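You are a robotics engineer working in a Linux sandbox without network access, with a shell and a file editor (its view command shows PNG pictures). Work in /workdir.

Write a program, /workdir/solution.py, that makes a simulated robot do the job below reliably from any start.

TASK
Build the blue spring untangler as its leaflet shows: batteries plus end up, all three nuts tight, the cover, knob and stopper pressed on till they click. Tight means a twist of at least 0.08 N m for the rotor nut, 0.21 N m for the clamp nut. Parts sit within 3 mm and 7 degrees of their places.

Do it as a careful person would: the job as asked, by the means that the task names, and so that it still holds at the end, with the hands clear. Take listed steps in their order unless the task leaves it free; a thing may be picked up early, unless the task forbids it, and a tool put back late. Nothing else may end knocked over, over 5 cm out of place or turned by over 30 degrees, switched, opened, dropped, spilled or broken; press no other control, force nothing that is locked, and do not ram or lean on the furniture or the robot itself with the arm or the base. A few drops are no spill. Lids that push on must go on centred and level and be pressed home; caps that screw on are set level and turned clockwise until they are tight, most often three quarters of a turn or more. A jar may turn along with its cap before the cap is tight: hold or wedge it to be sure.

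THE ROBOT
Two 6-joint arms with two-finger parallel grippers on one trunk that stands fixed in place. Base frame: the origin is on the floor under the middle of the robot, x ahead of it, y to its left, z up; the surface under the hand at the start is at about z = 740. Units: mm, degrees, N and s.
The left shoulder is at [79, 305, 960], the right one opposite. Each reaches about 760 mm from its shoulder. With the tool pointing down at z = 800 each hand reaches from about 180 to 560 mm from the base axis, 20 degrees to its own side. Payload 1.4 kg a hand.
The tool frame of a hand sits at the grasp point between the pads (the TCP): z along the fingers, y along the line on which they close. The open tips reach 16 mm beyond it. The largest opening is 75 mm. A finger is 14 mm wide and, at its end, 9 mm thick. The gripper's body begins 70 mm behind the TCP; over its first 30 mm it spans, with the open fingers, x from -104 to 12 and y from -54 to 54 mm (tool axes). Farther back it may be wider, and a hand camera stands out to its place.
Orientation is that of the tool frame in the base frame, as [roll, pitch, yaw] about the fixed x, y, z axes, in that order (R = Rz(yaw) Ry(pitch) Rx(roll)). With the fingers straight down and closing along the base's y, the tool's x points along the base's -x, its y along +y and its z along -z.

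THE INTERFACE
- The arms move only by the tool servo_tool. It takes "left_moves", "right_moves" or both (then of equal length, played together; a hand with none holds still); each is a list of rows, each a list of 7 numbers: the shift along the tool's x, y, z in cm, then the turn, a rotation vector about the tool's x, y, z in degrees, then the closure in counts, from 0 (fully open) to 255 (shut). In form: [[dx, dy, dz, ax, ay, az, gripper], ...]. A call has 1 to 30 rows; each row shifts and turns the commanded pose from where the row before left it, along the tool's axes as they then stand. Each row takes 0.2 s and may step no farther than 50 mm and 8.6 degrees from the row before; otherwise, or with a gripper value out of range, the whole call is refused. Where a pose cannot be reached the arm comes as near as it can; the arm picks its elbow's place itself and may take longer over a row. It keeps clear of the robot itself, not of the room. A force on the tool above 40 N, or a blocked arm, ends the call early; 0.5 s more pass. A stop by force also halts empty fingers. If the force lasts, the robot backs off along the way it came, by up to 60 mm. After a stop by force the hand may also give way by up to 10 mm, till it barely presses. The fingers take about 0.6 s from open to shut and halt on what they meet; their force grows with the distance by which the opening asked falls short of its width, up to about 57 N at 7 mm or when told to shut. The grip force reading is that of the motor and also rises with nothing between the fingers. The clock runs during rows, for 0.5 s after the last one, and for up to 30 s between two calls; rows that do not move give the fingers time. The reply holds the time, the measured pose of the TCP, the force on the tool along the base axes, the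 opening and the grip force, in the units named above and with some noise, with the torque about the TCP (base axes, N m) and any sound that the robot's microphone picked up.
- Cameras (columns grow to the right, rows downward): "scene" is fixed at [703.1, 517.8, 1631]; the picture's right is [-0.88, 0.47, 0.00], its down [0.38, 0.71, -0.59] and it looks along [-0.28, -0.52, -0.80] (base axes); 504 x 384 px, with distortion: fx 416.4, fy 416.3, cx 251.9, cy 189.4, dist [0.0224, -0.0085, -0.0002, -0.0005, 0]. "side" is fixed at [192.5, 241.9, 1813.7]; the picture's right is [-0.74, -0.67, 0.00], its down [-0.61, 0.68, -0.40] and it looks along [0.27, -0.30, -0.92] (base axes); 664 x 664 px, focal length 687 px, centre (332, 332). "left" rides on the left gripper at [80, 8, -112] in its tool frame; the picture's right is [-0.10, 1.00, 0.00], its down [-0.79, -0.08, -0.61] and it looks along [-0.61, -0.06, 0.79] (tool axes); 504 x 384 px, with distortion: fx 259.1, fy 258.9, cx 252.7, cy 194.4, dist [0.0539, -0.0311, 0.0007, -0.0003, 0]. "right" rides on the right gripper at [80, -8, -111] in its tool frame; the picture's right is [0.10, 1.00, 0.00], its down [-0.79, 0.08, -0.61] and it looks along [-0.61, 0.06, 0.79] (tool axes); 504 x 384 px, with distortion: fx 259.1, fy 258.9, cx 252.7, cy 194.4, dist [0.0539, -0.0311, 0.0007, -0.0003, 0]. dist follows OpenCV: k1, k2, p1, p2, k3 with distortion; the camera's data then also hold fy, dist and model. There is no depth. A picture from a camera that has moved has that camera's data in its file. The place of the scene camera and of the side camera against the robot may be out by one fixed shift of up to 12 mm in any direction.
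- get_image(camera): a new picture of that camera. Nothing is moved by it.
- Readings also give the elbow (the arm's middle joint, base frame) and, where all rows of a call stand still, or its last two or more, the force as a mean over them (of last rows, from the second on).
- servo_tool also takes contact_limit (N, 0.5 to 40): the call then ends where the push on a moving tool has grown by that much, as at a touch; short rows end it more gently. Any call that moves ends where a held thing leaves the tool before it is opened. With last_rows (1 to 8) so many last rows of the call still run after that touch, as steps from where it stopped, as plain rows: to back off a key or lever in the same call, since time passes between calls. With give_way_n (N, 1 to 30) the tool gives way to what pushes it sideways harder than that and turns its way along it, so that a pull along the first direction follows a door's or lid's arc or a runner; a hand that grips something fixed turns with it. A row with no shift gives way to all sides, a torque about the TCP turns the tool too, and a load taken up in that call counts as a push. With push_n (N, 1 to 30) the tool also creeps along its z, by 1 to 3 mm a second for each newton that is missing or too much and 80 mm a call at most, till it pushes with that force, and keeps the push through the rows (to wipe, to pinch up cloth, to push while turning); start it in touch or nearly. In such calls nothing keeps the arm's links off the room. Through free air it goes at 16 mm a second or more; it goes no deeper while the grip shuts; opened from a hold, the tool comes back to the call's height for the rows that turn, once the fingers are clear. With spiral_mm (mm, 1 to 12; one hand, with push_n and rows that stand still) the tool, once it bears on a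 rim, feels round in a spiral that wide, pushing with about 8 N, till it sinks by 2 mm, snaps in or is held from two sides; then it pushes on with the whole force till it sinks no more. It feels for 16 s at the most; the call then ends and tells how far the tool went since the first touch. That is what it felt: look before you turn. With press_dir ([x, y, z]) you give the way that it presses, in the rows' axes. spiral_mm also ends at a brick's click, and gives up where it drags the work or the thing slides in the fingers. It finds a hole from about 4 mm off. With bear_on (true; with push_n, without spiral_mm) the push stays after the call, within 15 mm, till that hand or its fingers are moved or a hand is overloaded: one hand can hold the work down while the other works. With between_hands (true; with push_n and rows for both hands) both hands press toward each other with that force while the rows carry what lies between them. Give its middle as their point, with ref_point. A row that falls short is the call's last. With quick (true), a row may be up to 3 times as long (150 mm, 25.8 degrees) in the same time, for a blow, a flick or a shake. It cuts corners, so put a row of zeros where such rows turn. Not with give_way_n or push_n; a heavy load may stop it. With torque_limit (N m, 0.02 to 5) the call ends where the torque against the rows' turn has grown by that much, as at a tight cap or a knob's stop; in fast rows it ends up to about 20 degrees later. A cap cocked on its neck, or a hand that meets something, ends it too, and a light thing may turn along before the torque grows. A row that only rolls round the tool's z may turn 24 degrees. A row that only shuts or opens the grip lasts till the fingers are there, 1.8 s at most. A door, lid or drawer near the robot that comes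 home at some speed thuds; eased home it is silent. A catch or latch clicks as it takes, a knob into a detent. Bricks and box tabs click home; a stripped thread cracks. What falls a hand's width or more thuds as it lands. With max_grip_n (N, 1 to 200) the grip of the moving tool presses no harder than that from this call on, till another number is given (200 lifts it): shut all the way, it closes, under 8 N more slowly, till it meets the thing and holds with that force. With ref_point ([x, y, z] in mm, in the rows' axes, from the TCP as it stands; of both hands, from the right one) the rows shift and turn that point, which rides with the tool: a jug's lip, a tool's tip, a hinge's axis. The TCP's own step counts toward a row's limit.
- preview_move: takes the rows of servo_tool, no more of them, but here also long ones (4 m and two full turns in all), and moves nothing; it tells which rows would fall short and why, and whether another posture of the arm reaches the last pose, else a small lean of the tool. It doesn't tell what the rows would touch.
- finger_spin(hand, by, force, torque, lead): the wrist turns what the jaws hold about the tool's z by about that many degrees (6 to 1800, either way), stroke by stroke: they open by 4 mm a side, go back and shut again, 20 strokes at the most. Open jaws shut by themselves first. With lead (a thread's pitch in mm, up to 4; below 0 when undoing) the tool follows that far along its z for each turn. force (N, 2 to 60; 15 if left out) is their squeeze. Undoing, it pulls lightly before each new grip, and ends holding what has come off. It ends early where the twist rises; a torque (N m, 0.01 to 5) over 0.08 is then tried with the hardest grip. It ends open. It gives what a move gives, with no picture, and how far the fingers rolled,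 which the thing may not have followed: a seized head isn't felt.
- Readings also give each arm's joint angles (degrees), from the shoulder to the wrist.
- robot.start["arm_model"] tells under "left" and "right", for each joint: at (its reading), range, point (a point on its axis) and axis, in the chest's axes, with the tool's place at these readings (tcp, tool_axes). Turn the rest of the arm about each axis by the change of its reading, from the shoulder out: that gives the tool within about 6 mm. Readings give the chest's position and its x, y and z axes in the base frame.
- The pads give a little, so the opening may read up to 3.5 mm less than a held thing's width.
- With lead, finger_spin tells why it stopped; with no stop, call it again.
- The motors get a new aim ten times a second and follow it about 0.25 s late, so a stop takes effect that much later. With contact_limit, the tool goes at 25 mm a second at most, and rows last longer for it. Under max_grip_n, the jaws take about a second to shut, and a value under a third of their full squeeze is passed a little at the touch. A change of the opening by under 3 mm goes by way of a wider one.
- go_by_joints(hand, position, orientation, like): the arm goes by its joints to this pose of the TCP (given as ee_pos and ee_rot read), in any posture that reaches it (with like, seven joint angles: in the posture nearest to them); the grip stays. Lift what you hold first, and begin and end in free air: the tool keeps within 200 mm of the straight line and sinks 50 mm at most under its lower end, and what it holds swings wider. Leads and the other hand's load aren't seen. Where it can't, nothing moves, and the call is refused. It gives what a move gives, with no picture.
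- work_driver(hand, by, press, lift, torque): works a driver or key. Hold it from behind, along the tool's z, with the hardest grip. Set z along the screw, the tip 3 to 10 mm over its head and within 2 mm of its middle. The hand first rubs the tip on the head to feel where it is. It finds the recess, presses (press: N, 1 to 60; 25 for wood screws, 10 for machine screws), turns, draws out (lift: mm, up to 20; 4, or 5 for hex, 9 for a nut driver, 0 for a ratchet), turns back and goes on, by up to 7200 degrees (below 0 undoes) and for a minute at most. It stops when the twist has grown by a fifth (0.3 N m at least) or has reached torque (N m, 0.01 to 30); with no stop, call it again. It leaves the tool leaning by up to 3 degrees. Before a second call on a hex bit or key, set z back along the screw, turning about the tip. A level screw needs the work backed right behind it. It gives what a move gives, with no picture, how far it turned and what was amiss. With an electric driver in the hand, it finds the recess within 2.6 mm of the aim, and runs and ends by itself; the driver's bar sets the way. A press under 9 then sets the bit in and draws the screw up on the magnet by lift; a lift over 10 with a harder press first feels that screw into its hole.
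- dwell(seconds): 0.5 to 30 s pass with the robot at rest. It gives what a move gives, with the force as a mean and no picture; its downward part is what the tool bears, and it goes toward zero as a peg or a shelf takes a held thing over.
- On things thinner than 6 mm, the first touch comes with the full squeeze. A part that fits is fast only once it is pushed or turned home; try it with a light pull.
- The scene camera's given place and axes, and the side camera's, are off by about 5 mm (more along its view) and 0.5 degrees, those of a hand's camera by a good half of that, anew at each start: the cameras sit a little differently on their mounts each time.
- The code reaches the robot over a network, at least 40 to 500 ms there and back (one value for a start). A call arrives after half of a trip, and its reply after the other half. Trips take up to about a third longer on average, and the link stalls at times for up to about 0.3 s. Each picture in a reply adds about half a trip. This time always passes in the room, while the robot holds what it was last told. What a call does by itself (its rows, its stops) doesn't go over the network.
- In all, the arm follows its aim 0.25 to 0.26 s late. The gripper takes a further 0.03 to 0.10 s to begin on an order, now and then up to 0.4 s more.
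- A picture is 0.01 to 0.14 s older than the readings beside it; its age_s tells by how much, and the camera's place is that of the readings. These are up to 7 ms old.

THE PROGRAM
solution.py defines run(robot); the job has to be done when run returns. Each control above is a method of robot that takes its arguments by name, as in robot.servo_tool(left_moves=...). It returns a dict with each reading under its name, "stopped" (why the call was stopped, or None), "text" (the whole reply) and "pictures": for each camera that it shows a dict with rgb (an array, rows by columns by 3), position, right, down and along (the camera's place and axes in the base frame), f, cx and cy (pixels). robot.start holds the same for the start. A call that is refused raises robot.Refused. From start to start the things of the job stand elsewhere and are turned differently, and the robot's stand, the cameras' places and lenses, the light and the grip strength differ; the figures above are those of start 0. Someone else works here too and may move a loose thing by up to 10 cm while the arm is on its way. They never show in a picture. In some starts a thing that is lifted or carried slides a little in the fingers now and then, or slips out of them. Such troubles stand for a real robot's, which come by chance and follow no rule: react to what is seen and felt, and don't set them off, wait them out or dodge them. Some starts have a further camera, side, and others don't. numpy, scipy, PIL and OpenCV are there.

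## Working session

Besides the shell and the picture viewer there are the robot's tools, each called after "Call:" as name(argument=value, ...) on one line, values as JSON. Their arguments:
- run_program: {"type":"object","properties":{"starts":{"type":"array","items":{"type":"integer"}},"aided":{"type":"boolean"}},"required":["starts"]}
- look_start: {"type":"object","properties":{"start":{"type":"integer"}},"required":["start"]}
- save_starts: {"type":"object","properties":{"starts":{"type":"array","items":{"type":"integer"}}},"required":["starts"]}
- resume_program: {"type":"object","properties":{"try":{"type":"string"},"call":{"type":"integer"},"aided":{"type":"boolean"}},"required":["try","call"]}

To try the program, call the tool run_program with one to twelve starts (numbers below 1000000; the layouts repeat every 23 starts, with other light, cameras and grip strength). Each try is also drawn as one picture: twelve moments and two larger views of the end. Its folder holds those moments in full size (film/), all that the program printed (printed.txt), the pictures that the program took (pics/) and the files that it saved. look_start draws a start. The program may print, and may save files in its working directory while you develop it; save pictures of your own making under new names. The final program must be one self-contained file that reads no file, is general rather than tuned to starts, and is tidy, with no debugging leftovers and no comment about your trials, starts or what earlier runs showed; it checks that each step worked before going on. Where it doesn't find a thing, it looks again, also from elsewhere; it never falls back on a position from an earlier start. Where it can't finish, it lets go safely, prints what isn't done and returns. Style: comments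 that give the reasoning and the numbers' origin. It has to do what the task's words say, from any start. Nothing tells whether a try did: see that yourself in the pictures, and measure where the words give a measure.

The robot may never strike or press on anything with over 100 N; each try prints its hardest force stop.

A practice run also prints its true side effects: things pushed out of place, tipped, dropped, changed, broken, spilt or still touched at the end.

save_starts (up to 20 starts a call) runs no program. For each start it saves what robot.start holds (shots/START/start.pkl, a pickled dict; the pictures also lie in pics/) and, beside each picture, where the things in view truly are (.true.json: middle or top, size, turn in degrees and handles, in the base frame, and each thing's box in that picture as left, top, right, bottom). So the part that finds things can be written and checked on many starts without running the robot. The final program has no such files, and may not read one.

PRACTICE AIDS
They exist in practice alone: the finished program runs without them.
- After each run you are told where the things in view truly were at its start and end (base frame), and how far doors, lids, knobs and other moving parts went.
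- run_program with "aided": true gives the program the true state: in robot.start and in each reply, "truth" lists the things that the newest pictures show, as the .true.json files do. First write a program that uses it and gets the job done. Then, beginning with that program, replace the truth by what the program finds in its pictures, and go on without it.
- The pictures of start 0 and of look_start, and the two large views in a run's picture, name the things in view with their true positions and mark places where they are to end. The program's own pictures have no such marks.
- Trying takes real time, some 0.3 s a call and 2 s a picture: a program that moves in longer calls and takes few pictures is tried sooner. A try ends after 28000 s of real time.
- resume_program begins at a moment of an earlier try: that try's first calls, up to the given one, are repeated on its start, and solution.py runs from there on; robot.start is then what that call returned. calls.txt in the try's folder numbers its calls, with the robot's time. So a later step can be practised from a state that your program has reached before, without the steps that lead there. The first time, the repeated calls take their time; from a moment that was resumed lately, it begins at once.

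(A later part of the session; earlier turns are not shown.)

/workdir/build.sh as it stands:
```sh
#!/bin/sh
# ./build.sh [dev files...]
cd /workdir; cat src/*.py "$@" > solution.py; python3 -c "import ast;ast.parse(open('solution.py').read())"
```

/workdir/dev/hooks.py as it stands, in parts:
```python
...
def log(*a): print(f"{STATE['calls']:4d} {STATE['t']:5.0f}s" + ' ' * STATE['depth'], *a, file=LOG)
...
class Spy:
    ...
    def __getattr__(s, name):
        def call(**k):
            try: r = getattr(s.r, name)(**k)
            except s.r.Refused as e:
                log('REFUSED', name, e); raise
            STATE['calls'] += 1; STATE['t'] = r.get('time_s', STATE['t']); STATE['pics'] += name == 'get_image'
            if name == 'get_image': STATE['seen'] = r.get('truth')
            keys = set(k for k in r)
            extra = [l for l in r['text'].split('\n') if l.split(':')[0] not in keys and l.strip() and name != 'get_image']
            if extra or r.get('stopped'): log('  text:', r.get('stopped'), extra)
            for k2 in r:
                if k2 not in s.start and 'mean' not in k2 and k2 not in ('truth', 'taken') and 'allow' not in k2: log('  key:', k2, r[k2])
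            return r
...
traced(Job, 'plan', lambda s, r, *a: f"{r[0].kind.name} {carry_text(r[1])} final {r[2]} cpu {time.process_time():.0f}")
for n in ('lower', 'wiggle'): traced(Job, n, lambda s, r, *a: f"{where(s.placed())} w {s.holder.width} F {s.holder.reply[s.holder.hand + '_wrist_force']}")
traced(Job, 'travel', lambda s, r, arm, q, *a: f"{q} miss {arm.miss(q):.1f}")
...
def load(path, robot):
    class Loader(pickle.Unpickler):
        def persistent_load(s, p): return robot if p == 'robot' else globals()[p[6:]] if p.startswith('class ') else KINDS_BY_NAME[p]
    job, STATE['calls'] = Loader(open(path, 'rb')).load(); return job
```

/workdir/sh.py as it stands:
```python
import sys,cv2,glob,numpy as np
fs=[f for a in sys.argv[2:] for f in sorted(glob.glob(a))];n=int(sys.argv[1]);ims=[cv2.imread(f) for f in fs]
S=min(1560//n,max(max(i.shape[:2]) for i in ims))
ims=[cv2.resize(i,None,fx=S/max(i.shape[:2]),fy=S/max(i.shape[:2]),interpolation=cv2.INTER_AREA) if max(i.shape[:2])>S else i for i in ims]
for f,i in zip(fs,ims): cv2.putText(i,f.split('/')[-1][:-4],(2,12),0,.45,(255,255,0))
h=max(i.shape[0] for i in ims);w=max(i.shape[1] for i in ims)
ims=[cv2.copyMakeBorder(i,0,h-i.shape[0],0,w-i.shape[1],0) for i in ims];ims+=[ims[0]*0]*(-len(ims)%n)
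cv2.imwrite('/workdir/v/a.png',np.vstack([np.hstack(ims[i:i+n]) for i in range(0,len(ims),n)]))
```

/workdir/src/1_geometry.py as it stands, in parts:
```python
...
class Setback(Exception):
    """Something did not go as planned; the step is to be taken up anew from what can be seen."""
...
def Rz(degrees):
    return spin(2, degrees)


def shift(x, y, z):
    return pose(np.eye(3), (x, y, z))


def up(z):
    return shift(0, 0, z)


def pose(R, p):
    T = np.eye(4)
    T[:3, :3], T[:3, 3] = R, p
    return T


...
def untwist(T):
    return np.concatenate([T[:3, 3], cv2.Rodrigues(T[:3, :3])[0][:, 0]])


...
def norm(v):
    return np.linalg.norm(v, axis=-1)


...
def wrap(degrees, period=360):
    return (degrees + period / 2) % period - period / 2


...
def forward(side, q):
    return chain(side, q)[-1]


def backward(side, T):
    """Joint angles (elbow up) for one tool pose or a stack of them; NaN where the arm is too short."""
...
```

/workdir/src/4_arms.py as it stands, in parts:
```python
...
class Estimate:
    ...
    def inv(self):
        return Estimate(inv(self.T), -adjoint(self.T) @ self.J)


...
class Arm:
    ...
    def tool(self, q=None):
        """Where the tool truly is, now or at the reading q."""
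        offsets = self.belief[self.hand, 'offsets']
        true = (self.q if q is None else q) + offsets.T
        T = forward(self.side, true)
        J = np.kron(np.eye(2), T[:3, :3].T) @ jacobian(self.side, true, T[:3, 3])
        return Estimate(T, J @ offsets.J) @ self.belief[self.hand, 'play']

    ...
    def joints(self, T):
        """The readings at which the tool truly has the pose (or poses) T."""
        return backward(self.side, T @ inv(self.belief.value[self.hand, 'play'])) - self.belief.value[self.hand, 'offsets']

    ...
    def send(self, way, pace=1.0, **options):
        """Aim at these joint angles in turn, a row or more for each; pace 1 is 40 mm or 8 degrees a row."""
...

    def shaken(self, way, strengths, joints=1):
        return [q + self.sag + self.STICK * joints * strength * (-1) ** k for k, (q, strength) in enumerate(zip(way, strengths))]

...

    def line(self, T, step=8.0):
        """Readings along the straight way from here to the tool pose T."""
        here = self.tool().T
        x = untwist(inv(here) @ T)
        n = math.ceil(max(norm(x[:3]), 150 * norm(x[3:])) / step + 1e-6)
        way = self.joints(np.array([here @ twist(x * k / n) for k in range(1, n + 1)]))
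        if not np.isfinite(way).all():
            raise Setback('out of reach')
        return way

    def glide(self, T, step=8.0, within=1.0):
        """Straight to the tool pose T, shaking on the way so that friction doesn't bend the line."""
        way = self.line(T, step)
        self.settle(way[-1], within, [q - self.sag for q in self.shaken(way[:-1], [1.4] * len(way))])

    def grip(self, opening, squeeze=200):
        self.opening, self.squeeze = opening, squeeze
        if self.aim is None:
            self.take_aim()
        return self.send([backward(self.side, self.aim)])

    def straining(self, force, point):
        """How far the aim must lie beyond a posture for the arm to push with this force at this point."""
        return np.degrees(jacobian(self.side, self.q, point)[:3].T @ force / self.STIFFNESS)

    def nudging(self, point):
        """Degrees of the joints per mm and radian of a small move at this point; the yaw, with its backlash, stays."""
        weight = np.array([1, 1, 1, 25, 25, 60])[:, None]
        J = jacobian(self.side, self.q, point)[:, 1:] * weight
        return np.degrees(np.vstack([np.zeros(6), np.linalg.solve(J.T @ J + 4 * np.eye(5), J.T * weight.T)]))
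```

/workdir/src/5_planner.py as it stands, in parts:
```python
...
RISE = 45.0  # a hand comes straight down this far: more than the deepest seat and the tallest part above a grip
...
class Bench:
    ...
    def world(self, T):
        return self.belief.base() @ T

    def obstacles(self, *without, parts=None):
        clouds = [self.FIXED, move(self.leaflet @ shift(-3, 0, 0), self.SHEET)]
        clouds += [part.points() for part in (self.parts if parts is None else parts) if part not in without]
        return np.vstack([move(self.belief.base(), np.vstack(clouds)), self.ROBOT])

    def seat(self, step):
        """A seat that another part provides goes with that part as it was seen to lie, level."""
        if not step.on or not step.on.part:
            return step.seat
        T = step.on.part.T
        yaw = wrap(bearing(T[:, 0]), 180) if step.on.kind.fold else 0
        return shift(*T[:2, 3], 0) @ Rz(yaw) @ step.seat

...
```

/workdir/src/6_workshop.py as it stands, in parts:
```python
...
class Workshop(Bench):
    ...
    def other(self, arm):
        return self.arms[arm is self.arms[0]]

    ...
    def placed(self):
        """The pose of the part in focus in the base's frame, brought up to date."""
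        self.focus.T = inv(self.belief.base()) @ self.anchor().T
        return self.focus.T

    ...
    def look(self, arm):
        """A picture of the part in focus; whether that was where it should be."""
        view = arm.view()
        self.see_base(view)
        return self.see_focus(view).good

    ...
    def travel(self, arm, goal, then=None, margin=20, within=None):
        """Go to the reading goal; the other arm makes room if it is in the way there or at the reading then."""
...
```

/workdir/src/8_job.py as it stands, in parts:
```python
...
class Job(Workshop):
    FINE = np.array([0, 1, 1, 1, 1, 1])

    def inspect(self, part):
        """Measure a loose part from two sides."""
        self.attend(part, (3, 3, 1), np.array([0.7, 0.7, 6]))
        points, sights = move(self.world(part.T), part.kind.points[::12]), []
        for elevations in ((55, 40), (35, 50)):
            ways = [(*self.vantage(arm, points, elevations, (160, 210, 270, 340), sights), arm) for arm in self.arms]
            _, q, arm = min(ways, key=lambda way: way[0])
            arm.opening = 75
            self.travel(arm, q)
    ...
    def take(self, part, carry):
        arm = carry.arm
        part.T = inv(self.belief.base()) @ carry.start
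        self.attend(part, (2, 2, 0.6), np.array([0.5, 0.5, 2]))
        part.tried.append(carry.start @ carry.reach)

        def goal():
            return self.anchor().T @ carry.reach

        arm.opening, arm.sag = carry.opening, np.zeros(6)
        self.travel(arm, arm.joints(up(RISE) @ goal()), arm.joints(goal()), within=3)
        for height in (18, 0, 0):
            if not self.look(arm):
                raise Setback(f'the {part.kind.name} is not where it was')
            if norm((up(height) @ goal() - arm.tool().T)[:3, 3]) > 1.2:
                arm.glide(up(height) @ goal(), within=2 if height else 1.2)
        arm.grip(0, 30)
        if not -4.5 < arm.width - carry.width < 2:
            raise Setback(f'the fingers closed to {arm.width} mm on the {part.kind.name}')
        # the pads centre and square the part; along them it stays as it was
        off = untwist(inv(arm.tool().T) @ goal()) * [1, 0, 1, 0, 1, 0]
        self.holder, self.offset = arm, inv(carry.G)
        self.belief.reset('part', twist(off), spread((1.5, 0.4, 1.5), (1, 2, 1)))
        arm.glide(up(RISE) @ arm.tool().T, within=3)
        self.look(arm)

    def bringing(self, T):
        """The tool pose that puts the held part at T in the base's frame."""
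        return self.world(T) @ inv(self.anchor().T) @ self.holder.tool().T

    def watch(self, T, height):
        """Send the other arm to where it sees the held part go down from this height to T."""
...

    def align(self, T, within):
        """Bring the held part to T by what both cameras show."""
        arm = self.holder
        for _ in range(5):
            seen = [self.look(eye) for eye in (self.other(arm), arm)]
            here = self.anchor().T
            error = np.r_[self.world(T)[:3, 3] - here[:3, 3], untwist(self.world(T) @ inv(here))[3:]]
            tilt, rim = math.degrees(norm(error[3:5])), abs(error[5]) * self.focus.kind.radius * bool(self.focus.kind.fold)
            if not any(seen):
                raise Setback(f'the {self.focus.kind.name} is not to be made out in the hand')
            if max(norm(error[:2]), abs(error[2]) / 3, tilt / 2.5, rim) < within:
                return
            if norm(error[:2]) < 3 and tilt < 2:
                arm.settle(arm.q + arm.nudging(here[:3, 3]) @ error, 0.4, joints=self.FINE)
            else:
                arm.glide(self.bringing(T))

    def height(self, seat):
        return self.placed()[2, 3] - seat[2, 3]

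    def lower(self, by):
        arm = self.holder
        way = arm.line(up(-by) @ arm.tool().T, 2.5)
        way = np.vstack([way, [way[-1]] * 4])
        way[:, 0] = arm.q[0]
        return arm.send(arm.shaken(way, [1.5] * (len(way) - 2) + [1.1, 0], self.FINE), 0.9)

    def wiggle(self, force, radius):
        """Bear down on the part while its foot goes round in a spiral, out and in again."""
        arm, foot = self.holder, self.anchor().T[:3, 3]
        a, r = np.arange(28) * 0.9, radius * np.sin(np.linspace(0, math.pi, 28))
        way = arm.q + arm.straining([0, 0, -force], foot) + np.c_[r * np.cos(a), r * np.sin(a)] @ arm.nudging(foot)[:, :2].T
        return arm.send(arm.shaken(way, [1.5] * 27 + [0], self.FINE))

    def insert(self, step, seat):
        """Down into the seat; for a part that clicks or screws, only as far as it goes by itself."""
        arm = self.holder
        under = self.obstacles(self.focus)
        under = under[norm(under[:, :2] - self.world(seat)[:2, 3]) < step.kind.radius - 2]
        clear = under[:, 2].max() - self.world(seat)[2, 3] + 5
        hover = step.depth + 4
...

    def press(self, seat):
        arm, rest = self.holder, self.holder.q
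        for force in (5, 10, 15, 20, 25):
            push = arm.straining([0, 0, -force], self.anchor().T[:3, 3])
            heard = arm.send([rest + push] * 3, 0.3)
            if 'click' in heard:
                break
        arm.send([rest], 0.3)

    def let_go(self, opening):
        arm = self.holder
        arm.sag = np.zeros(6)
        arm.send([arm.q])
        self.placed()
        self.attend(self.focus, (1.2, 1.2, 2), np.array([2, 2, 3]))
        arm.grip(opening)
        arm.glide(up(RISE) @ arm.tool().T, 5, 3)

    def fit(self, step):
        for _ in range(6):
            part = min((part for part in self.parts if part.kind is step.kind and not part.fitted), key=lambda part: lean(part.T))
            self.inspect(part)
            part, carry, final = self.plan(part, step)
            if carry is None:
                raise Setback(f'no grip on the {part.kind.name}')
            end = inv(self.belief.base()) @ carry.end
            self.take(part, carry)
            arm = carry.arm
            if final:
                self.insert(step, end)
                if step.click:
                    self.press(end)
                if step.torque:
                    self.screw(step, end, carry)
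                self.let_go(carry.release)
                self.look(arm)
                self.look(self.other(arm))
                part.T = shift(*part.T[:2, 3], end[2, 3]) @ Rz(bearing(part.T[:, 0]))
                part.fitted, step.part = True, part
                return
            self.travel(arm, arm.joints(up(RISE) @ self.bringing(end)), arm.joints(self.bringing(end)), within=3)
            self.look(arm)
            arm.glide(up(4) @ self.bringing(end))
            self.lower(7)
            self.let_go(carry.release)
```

View /workdir/v/a.png

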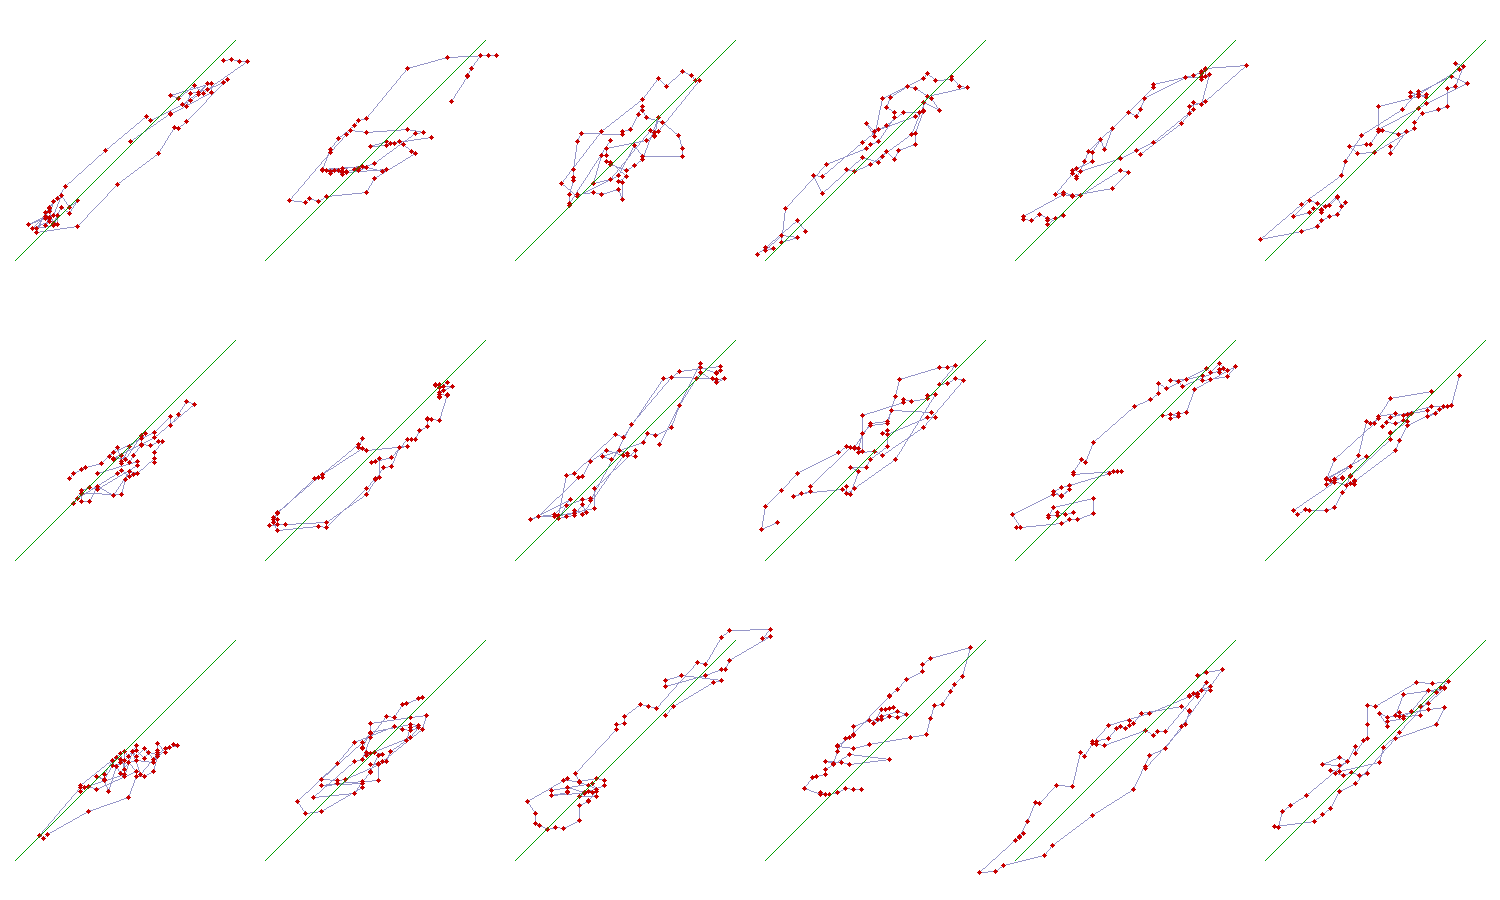

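```bash
cd /workdir; cat > f2.py <<'E'
import pickle
exec(open('src/1_geometry.py').read())
np.set_printoptions(precision=2,suppress=True,linewidth=200)
st,LOG,FR=pickle.load(open('runs/008_start2/log.pkl','rb'))
h=FR[-1][0];o='left' if h=='right' else 'right'
R=[f[3] for f in FR[20:60]]
for k in ('_ee_pos','_ee_rot','_joint angles'):
    a=np.array([r[o+k] for r in R]);a=wrap(a-a[0]);print(k,a.std(0),np.diff(a,axis=0).std(0)/1.41)
st,LOG,FR=pickle.load(open('runs/007_start0/log.pkl','rb'))
for l in LOG[:3]: print(l[3]['position'],l[3]['along']*100)
for s in (0,18,7):
    D=pickle.load(open(f'runs/011_start{s}/D.pkl','rb'))
    for p in range(3):
        for a in range(2):
            print(s,p,'lr'[a],end=' ')
            for n in 'abc':
                r=np.array([(Rz(-d[2][a,0])@(forward(1,d[2][a])-forward(1,d[1][a,-1])))[:3,3] for d in D if d[0]==(p,n)]);print(n,r.mean(0).round(1),r.std(0).round(1),end=' ')
            print()
E
python3 f2.py
```

```text
_ee_pos [0.11 0.08 0.09] [0.04 0.05 0.02]
_ee_rot [0.05 0.04 0.07] [0.01 0.01 0.03]
_joint angles [0.05 0.07 0.   0.04 0.03 0.   0.05] [0.03 0.02 0.   0.01 0.01 0.   0.01]
[ 318.7 -175.5  976.7] [ 79.05  36.76 -48.99]
[ 318.6 -175.6  976.8] [ 79.04  36.77 -48.99]
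[ 318.6 -175.6  976.8] [ 79.04  36.77 -49.  ]
0 0 l a [-0.8 -0.3 -3.3] [0.7 1.  1.3] b [-1.1 -0.4 -1.2] [1.  1.  3.1] c [-1.1 -0.4 -2.6] [0.6 1.2 1.7] 
0 0 r a [ 0.1 -0.8 -3.2] [0.6 0.5 3.5] b [-0.6 -0.7 -3.3] [0.5 0.5 1.3] c [-0.2 -0.8 -2.3] [0.6 0.6 2. ] 
0 1 l a [-0.8 -1.2 -1.2] [0.5 0.8 1. ] b [-1.1 -0.7 -1.3] [0.4 0.4 1. ] c [-1.7 -1.  -0.8] [0.6 0.5 0.8] 
0 1 r a [-0.1 -0.5 -2. ] [0.7 0.5 1.1] b [-0.7 -0.8 -1.3] [0.3 0.7 0.7] c [-0.1 -1.2 -1.4] [0.6 0.8 1.3] 
0 2 l a [-1.4 -0.8 -0.4] [0.4 0.4 0.3] b [-1.  -0.4 -0.3] [0.4 0.5 0.4] c [-1.2 -0.4 -0.6] [0.5 0.4 0.2] 
0 2 r a [-0.2 -1.   0. ] [0.8 0.3 0.5] b [-0.3 -1.5 -0.1] [0.5 0.3 0.2] c [ 0.2 -1.2 -0.4] [0.4 0.6 0.4] 
18 0 l a [ 0.1 -0.2 -3.3] [0.9 1.1 0.9] b [-0.1 -0.2 -2.8] [1.  1.  2.3] c [-0.5 -0.4 -2.4] [0.4 0.6 2.1] 
18 0 r a [-0.1 -0.2 -2.6] [0.4 1.3 3.2] b [ 0.1 -0.1 -2.3] [0.5 0.6 1.9] c [ 0.   0.5 -3.3] [0.6 0.6 2.1] 
18 1 l a [ 0.  -0.4 -1.2] [1.2 0.7 0.6] b [-1.5 -0.5 -1. ] [0.7 0.6 1. ] c [-1.4 -0.4 -0.9] [0.5 0.9 0.8] 
18 1 r a [ 0.1 -1.1 -2. ] [0.7 0.7 1. ] b [-0.3 -0.6 -1.6] [0.8 0.8 1.2] c [ 0.2 -0.9 -1.7] [1.  0.4 1.1] 
18 2 l a [-1.  -0.9  0.1] [0.6 0.6 0.5] b [-0.1 -0.3  0. ] [0.6 0.6 0.7] c [-0.1 -0.2 -0.2] [0.9 0.2 0.5] 
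18 2 r a [-0.1 -0.8  0.5] [0.7 0.3 0.4] b [ 0.1 -1.4 -0.1] [0.7 0.3 0.4] c [-0.2 -1.2  0.3] [1.  0.9 0.4] 
7 0 l a [-1.  -0.2 -3.5] [0.7 0.7 1.8] b [-1.  -0.2 -1.3] [0.5 0.8 1.6] c [-0.4 -0.3 -0.8] [0.4 0.7 1.4] 
7 0 r a [-0.2 -0.3 -1.4] [0.5 0.7 1.5] b [-0.4 -0.3 -1.4] [0.6 0.7 1.7] c [-0.3  0.  -3.4] [0.5 0.3 1.5] 
7 1 l a [-0.5 -1.2 -1.3] [0.2 0.6 0.3] b [-0.8 -0.6 -1.1] [0.7 0.6 0.6] c [-0.7 -0.5 -0.3] [0.3 0.3 0.7] 
7 1 r a [-0.1 -0.6 -1.4] [0.6 0.6 1.1] b [-0.7 -0.7 -1. ] [0.4 0.4 0.5] c [ 0.  -0.1 -0.8] [0.3 0.5 0.8] 
7 2 l a [-0.7 -0.6  0. ] [0.5 0.4 0.3] b [-1.  -0.4 -0.2] [0.3 0.4 0.2] c [-0.2 -0.6 -0.1] [0.6 0.3 0.5] 
7 2 r a [-0.5 -1.3  0. ] [0.4 0.4 0.3] b [-0.2 -1.1 -0.1] [0.8 0.4 0.4] c [-0.1 -0.8 -0.1] [0.5 0.3 0.4] 
```

```bash
cd /workdir; cat > f3.py <<'E'
import pickle
exec(open('src/1_geometry.py').read())
np.set_printoptions(precision=2,suppress=True,linewidth=200,floatmode='fixed',sign=' ')
D=pickle.load(open(f'runs/011_start0/D.pkl','rb'))
q0=np.array([35, 42, 56, 42, 13, 28])
for i,d in list(enumerate(D))[5:30]+list(enumerate(D))[60:75]:
    print(d[0][1][0],'cmd',d[1][0,-1]-q0,'q',d[2][0]-q0,'sum',round((d[2][0]-q0)[1:4].sum(),2))
E
python3 f3.py; python3 - <<'E'
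import pickle,numpy as np
exec(open('/workdir/src/1_geometry.py').read())
np.set_printoptions(precision=2,suppress=True,linewidth=200,floatmode='fixed',sign=' ')
st,LOG,FR=pickle.load(open('/workdir/runs/007_start0/log.pkl','rb'))
for h,tag,qs,r in FR[2:22]:
    s=1 if h=='left' else -1;j=r[h+'_joint angles'];qj=np.array([-s*j[0],j[1],j[3],j[4],s*(j[5]-90),s*j[6]])
    q=backward(s,pose(Rotation.from_euler('xyz',r[h+'_ee_rot'],degrees=True).as_matrix(),r[h+'_ee_pos']))
    print((qs[-1]-FR[1][2]),qj-FR[1][2],q-qj,r['chest position'])
E
```

```text
s cmd [ 0.47  2.58  0.74  2.70  2.47  0.07] q [ 0.55  1.78  0.13  2.02  1.72  0.35] sum 3.93
s cmd [ 0.55  2.34  0.66  2.52  1.65  0.74] q [ 0.53  1.78  0.15  2.04  1.66  0.70] sum 3.97
s cmd [ 0.70  1.11  0.83  2.34  1.65  0.88] q [ 0.65  1.71  0.26  2.26  1.50  0.79] sum 4.23
s cmd [ 0.78 -0.12  0.49  2.34  1.65  1.55] q [ 0.58  1.39  0.55  2.20  1.66  1.13] sum 4.14
s cmd [ 0.82 -1.35  0.41  1.98  1.57  1.28] q [ 0.61 -0.15  0.57  2.18  1.62  1.23] sum 2.6
s cmd [ 0.66 -1.60  0.49  1.98  1.40  0.61] q [ 0.57 -0.21  0.51  2.19  1.53  0.91] sum 2.48
s cmd [ 0.62 -1.72  0.83  1.80  0.58  0.61] q [ 0.45 -0.36  0.37  2.34  1.34  0.98] sum 2.36
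s cmd [ 0.59 -2.21  0.99  1.71  0.58  0.88] q [ 0.46 -0.75  0.48  2.23  1.28  0.89] sum 1.96
s cmd [ 0.74 -2.46  1.16  0.81 -0.25  0.88] q [ 0.58 -1.07  0.61  1.78  0.45  0.94] sum 1.33
s cmd [ 0.82 -2.71  1.48  0.63 -0.41  0.74] q [ 0.67 -1.69  1.46  0.93  0.02  0.90] sum 0.7
s cmd [ 0.74 -1.48  1.40  0.45 -0.49  0.07] q [ 0.56 -1.59  1.10  1.22  0.21  0.74] sum 0.73
s cmd [ 0.66 -2.71  1.24  0.63 -0.66  0.07] q [ 0.51 -1.72  0.98  1.04 -0.04  0.33] sum 0.3
s cmd [ 0.27 -2.58  0.41  1.53 -0.66 -0.07] q [ 0.31 -1.71  0.82  1.39 -0.22  0.10] sum 0.5
s cmd [ 0.23 -2.09  0.41  1.71 -0.99 -0.14] q [ 0.35 -1.65  0.69  1.49 -0.38  0.10] sum 0.54
s cmd [-0.16 -2.09  0.33  1.62 -1.07 -0.41] q [ 0.03 -1.75  0.68  1.48 -0.40  0.07] sum 0.41
s cmd [-0.55 -1.97  0.16  1.26 -0.91 -0.27] q [-0.33 -1.79  0.12  1.46 -0.43 -0.05] sum -0.2
s cmd [-0.62 -0.74  0.49  0.90 -0.08  0.00] q [-0.44 -1.70  0.20  1.18 -0.17 -0.02] sum -0.31
s cmd [-0.70 -0.86  1.32  0.72  0.25  0.68] q [-0.52 -1.74  1.20  1.10 -0.00  0.37] sum 0.56
s cmd [-0.70 -1.35  1.40  0.36  0.58  0.68] q [-0.54 -1.63  1.08  0.80  0.16  0.48] sum 0.26
s cmd [-0.74 -1.60  1.40 -0.54  1.40  0.81] q [-0.61 -1.73  1.16  0.05  0.84  0.62] sum -0.51
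s cmd [-0.90 -1.72  1.48 -0.72  1.40  1.08] q [-0.69 -1.69  1.17  0.07  0.98  0.69] sum -0.45
s cmd [-0.74 -1.97  2.31 -0.54  1.57  1.21] q [-0.63 -1.74  2.21 -0.33  0.93  0.74] sum 0.14
s cmd [-0.70 -2.21  2.23  0.36  1.73  1.21] q [-0.66 -1.72  2.21  0.46  1.55  1.04] sum 0.95
s cmd [-0.86 -2.46  2.15  0.72  1.57  1.35] q [-0.73 -1.76  2.32  0.36  1.50  1.08] sum 0.91
s cmd [-0.70 -2.46  1.98  0.81  1.57  1.48] q [-0.57 -1.82  2.40  0.48  1.44  1.41] sum 1.06
a cmd [ 0.05 -0.58 -0.15  0.43 -0.03 -0.15] q [ 0.04 -0.38  0.16  0.13  0.11 -0.26] sum -0.09
a cmd [-0.11  0.44 -0.53 -0.44 -0.26  0.33] q [ 0.03  0.62  0.03 -0.65 -0.27  0.05] sum -0.01
a cmd [ 0.16 -0.42 -0.48  0.12 -0.39 -0.40] q [ 0.12 -0.26  0.03  0.14 -0.47 -0.58] sum -0.09
a cmd [-0.17 -0.01 -0.16  0.40 -0.03  0.05] q [-0.17  0.16  0.19  0.22 -0.22 -0.20] sum 0.58
a cmd [-0.20  0.52 -0.17  0.23  0.54  0.18] q [-0.17  0.32  0.49  0.05  0.35  0.02] sum 0.85
a cmd [-0.24 -0.60  0.37  0.22  0.53  0.23] q [-0.31 -0.36  0.57  0.00  0.43  0.33] sum 0.2
a cmd [ 0.02 -0.21  0.12 -0.58 -0.37  0.04] q [-0.23 -0.42  0.68 -0.81 -0.14  0.02] sum -0.55
b cmd [ 0.21  0.33 -0.32  0.56 -0.17  0.29] q [ 0.10  0.56  0.35  0.26 -0.16  0.06] sum 1.17
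b cmd [ 0.21 -0.57 -0.26  0.18  0.27 -0.40] q [ 0.31 -0.83  0.02  0.38  0.01 -0.67] sum -0.43
b cmd [ 0.06  0.71 -0.48  0.05 -0.31  0.18] q [ 0.14  0.28  0.39 -0.05 -0.26  0.05] sum 0.62
b cmd [-0.10 -0.21  0.21 -0.22  0.03  0.14] q [-0.13  0.09  0.37 -0.15 -0.00 -0.11] sum 0.31
b cmd [ 0.08  0.18 -0.52 -0.00 -0.19 -0.14] q [ 0.07  0.22 -0.73  0.31 -0.20 -0.06] sum -0.2
b cmd [ 0.11  0.32 -0.07  0.40 -0.19  0.11] q [ 0.04  0.04 -0.34  0.44 -0.27 -0.06] sum 0.14
b cmd [-0.01 -0.50 -0.25 -0.55  0.09 -0.07] q [-0.26 -1.01  0.96 -1.18  0.16 -0.11] sum -1.23
c cmd [-0.22 -0.78 -0.31 -0.44  0.32 -0.31] q [-0.32 -0.87  0.34 -0.59  0.22 -0.40] sum -1.12
[-3.00 -3.00  3.00 -3.00 -3.00 -3.00] [-2.97 -2.07  2.89 -2.65 -2.43 -2.46] [ 0.02 -0.01 -0.06  0.04  0.04 -0.00] [0.2, -0.0, 959.9]
[-3.00 -3.00  3.00 -3.00 -3.00 -3.00] [-2.97 -2.07  2.89 -2.65 -2.43 -2.46] [-0.03  0.04 -0.09  0.11  0.08  0.03] [0.2, -0.0, 959.9]
[ 0.00  0.00  0.00  0.00  0.00 -0.00] [-0.17 -0.47  0.49 -0.55 -0.43 -0.46] [ 0.02  0.05 -0.02 -0.02 -0.02 -0.06] [0.2, -0.0, 959.9]
[ 0.00  0.00  0.00  0.00  0.00 -0.00] [-0.17 -0.37  0.49 -0.65 -0.53 -0.46] [ 0.06 -0.01 -0.08  0.11 -0.03 -0.09] [0.2, -0.0, 959.9]
[ 0.00  0.00  0.00  0.00  0.00 -0.00] [-0.17 -0.37  0.39 -0.65 -0.53 -0.46] [ 0.07 -0.07  0.10 -0.01 -0.05 -0.10] [0.2, -0.0, 959.9]
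[ 0.30  0.30 -0.30  0.30  0.30  0.30] [ 0.03 -0.17 -0.11 -0.15 -0.23 -0.16] [ 0.04  0.06 -0.05  0.09  0.05 -0.01] [0.2, -0.0, 959.9]
[ 0.60  0.60 -0.60  0.60  0.60  0.60] [ 0.33 -0.07 -0.11  0.05  0.07  0.14] [-0.03 -0.04  0.08 -0.05  0.00  0.02] [0.2, -0.0, 959.9]
[ 0.30  0.30 -0.30  0.30  0.30  0.30] [ 0.13 -0.17 -0.21  0.15  0.07  0.24] [ 0.06  0.02 -0.01 -0.03 -0.00 -0.06] [0.2, -0.0, 959.9]
[ 0.00  0.00  0.00  0.00  0.00 -0.00] [ 0.13 -0.17 -0.31  0.15 -0.03  0.04] [-0.03  0.02  0.02  0.06 -0.08 -0.06] [0.2, -0.0, 959.9]
[-0.30 -0.30  0.30 -0.30 -0.30 -0.30] [-0.07 -0.17 -0.21  0.25 -0.13  0.04] [ 0.04 -0.01  0.01 -0.10  0.03 -0.03] [0.2, -0.0, 959.9]
[-0.60 -0.60  0.60 -0.60 -0.60 -0.60] [-0.17 -0.17 -0.11  0.05 -0.23 -0.06] [-0.06 -0.00  0.01 -0.01 -0.01 -0.02] [0.2, -0.0, 959.9]
[-0.90 -0.90  0.90 -0.90 -0.90 -0.90] [-0.67 -0.17  0.29 -0.35 -0.33 -0.46] [-0.01 -0.03  0.02 -0.10  0.05  0.06] [0.2, -0.0, 959.9]
[-1.20 -1.20  1.20 -1.20 -1.20 -1.20] [-0.87 -0.27  0.79 -0.65 -0.73 -0.76] [ 0.06 -0.04  0.08 -0.11 -0.02 -0.08] [0.2, -0.0, 959.9]
[-1.50 -1.50  1.50 -1.50 -1.50 -1.50] [-1.17 -0.37  0.89 -0.75 -0.83 -1.06] [-0.03 -0.03 -0.02 -0.01 -0.05 -0.06] [0.2, -0.0, 959.9]
[-1.80 -1.80  1.80 -1.80 -1.80 -1.80] [-1.47 -0.77  1.29 -1.05 -1.33 -1.46] [ 0.06  0.00 -0.04  0.01 -0.07 -0.10] [0.2, -0.0, 959.9]
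[-2.10 -2.10  2.10 -2.10 -2.10 -2.10] [-1.77 -1.27  1.79 -1.65 -1.83 -1.86] [-0.00 -0.03  0.02  0.02  0.03  0.01] [0.2, -0.0, 959.9]
[-2.40 -2.40  2.40 -2.40 -2.40 -2.40] [-2.17 -1.37  2.09 -1.95 -1.83 -2.16] [ 0.01  0.00 -0.07  0.07 -0.01  0.03] [0.2, -0.0, 959.9]
[ 0.60  0.60 -0.60  0.60  0.60  0.60] [ 0.33 -0.07 -0.11  0.05  0.07  0.14] [-0.03  0.06 -0.01  0.03 -0.03 -0.07] [0.2, -0.0, 959.9]
[-2.40 -2.40  2.40 -2.40 -2.40 -2.40] [-2.27 -1.27  1.79 -1.65 -1.53 -1.76] [ 0.05 -0.04  0.05 -0.02 -0.01  0.05] [0.2, -0.0, 959.9]
[-0.00 -0.00 -0.00  0.00  0.00  0.00] [-0.37 -0.67  0.19 -0.25 -0.43 -0.36] [ 0.05  0.04 -0.05  0.02  0.03  0.01] [0.2, -0.0, 959.9]
```

```bash
cd /workdir; python3 - <<'E'
s=open('src/4_arms.py').read()
a=s.index("    def shaken(");b=s.index("    def line(")
s=s[:a]+'''    def shaken(self, way, strengths):
        """The shoulder's friction grows with its load, by about a third from a middling to a full reach."""
        stick = self.STICK * [1, np.clip(0.7 + way[-1][1] / 80, 0.8, 1.35), 1, 1, 1, 1]
        return [q + stick * strength * (-1) ** k for k, (q, strength) in enumerate(zip(way, strengths))]

    def miss(self, q, upright=0.4):
        """How far the tool is from where it would be at the reading q (mm); height counts by the factor upright."""
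        return norm((forward(self.side, q) - forward(self.side, self.q))[:3, 3] * [1, 1, upright])

    def settle(self, q, within, via=(), pace=1.0, upright=0.4):
        """Come to rest at the reading q, in free air.

        Each try scatters by 0.7 mm sideways and up to 3 mm in height; the mean of what is missing, as under a
        part's weight, is added to the aim.
        """
        for attempt in range(4):
            self.send([x + self.sag for x in list(via) + self.shaken([q] * 9, self.DYING)], pace)
            via, self.sag = (), np.clip(self.sag + (q - self.q) / (2 + attempt / 2), -1.2, 1.2)
            if self.miss(q, upright) < within * (1 + attempt / 6):
                return
        if self.miss(q) > within + 4:
            self.aim = None
            raise Setback(f'the {self.hand} arm does not get where it is sent')

'''+s[b:]
a=s.index("    def glide(");b=s.index("    def grip(")
s=s[:a]+'''    def glide(self, T, within, step=8.0, upright=0.4):
        """Straight to the tool pose T, shaking on the way so that friction doesn't bend the line."""
        way = self.line(T, step)
        self.settle(way[-1], within, self.shaken(way, [1.4] * (len(way) - 1)), upright=upright)

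'''+s[b:]
a=s.index("\n    def nudging(")
s=s[:a]+'''
    def bear(self, T, point, forces, radii=0.0):
        """Go straight down to the tool pose T, then push down at the point with these forces, a row for each.

        Meanwhile the aim circles at these radii. An aim that simply lay deeper would push the part outward as well.
        """
        turn, radii = np.arange(len(forces)) * 0.75, radii * np.ones(len(forces))
        round_ = self.joints(np.array([shift(r * math.cos(a), r * math.sin(a), 0) @ T for r, a in zip(radii, turn)]))
        way = np.vstack([self.line(T, 4), round_ + np.outer(forces, self.straining([0, 0, -1], point))])
        return self.send(self.shaken(way + self.sag, [1.4] * (len(way) - 1) + [0]), 0.9)
'''
open('src/4_arms.py','w').write(s)
s=open('src/8_job.py').read()
s=s.replace("    FINE = np.array([0, 1, 1, 1, 1, 1])\n\n","")
s=s.replace("""            if norm((up(height) @ goal() - arm.tool().T)[:3, 3]) > 1.2:
                arm.glide(up(height) @ goal(), within=2 if height else 1.2)""","""            if arm.miss(arm.joints(up(height) @ goal()), 0.9) > 1.9:
                arm.glide(up(height) @ goal(), 2.5 if height else 1.4, upright=0.4 if height else 0.9)""")
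s=s.replace("arm.glide(up(RISE) @ arm.tool().T, within=3)","arm.glide(up(RISE) @ arm.tool().T, 5)").replace("arm.joints(goal()), within=3)","arm.joints(goal()), within=4)")
a=s.index("    def align(");b=s.index("    def press(")
s=s[:a]+'''    def align(self, T, within):
        """Bring the held part to T by what both cameras show."""
        arm, kind = self.holder, self.focus.kind
        for attempt in range(4):
            if not any([self.look(self.other(arm)), self.look(arm)]):
                raise Setback(f'the {kind.name} is not to be made out in the hand')
            error = untwist(inv(T) @ self.placed())
            tilt, rim = math.degrees(norm(error[3:5])), abs(error[5]) * kind.radius * bool(kind.fold)
            if max(norm(error[:2]), abs(error[2]) / 3, tilt, rim * 2) < within * (1 + attempt / 4):
                return
            arm.glide(self.bringing(T), within)

    def height(self, seat):
        return self.placed()[2, 3] - seat[2, 3]

    def bear(self, T, forces, radii=0.0):
        return self.holder.bear(self.bringing(T), self.world(T)[:3, 3], forces, radii)

    def insert(self, step, seat):
        """Down into the seat; for a part that clicks or screws, only as far as it goes by itself."""
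        arm = self.holder
        under = self.obstacles(self.focus)
        under = under[norm(under[:, :2] - self.world(seat)[:2, 3]) < step.kind.radius - 2]
        clear = under[:, 2].max() - self.world(seat)[2, 3] + 6
        hover, catch = step.depth + 6, up(step.depth - 1) @ seat
        top = max(RISE, clear + 5)
        self.travel(arm, arm.joints(up(top) @ self.bringing(seat)), arm.joints(self.bringing(seat)), within=4)
        self.watch(seat, hover)
        if clear > hover + 3:
            self.align(up(top) @ seat, 2)
        else:
            self.look(arm)
        for attempt in range(4):
            arm.glide(self.bringing(up(hover) @ seat), 2, 5)
            self.align(up(hover) @ seat, 1.5)
            self.bear(catch, np.r_[np.linspace(0, 2.2, 10), [2.2] * 4], 1.5 * np.sin(np.linspace(0, math.pi, 14)))
            if self.height(seat) > step.depth - 3:
                self.bear(catch, np.interp(range(54), [0, 30, 48], [0.8, 1.2, 2.5]), np.interp(range(54), [0, 30, 50], [1, 5, 0]))
            if self.height(seat) < step.depth - 3:
                self.bear(seat, [0.5, 1, 1.5, 2, 2, 2])
                if self.height(seat) > 1.5 and not (step.click or step.torque):
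                    self.bear(seat, [4] * 18, 3 * np.sin(np.linspace(0, math.pi, 18)))
                if self.height(seat) < 1.5 or step.click or step.torque:
                    return
        raise Setback(f'the {step.kind.name} does not go in')

'''+s[b:]
s=s.replace("""        arm, rest = self.holder, self.holder.q
""","""        arm = self.holder
        rest = arm.joints(self.bringing(seat))
""")
s=s.replace("arm.glide(up(RISE) @ arm.tool().T, 5, 3)","arm.glide(up(RISE) @ arm.tool().T, 5, 6)")
s=s.replace("""            arm.glide(up(4) @ self.bringing(end))
            self.lower(7)
""","""            arm.glide(up(6) @ self.bringing(end), 2)
            self.bear(end, [0.5, 1, 1, 1])
""").replace("arm.joints(self.bringing(end)), within=3)","arm.joints(self.bringing(end)), within=4)")
open('src/8_job.py','w').write(s)
s=open('dev/hooks.py').read()
s=s.replace("('lower', 'wiggle')","('bear',)")
s=s.replace("""            for k2 in r:""","""            if 'sound' in r['text'] or 'click' in r['text']: log('  heard', [l for l in r['text'].split('\\n') if 'sound' in l or 'click' in l])
            for k2 in r:""")
open('dev/hooks.py','w').write(s)
E
grep -h "text\|key" runs/010_start18/log.txt | head; grep -A12 " press" runs/010_start18/log.txt | cut -c1-200; ./build.sh dev/hooks.py dev/run1.py; sed -n 292,299p runs/010_start18/calls.txt; python3 sh.py 6 'runs/010_start18/fits/00[45]*part*' 'runs/010_start18/fits/006*part*' 'runs/010_start18/fits/02[12]*part*' 'runs/010_start18/fits/03[0-3]*part*'
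```

```text
 291   704s     key: heard snap
 291   704s press 
 297   714s let_go 41.6
 299   717s  grip 41.6 w 41.8 force 0.2
 301   724s    settle calls 2 miss 0.8 sag [ 2.  3. -1. -2. -1. -1.]
 302   724s   r base ok  sh 0.68 pr 0.59 n 830 d 206 dx [-0.6  0.7 -0.6  0.2  0.4  0.1] sd [1.2 2.4 0.9 0.2 0.2 0.4]
 302   724s   r part ok  sh 1.00 pr 0.98 n 70 d 186 dx [-0.4  0.2  0.9  0.1  0.1 -0. ] sd [1.3 1.3 2.  2.  2.  0.1] -> [-81.2  93.7  29.4] lean 1.2 yaw -10.4
 303   724s STEP battery cover
 303   724s inspect battery cover
 304   728s  travel right  [34.2 55.3 58.2 45.1 12.  91.3] miss 11.3
 305   728s    r base ok  sh 0.60 pr 0.50 n 777 d 204 dx [ 1.   1.2  1.1 -0.   0.3 -0.1] sd [1.4 1.1 1.1 0.3 0.3 0.3]
 305   728s    r part ok  sh 1.00 pr 0.89 n 216 d 235 dx [-1.3  1.5 -0.3  1.  -0.   0.5] sd [3.  3.  1.1 0.7 0.7 6. ] -> [ 37.7 184.2  -0.3] lean 0.9 yaw -11.5
 306   736s   park right 
 307   741s  travel left  [-26.1  53.1  72.4  15.8  -1.3   5.6] miss 7.4
292 705.3 s servo_tool
293 706.9 s servo_tool
294 708.5 s servo_tool
295 710.1 s servo_tool
296 711.7 s servo_tool
297 714.3 s servo_tool
298 715.3 s servo_tool
299 716.6 s servo_tool
```

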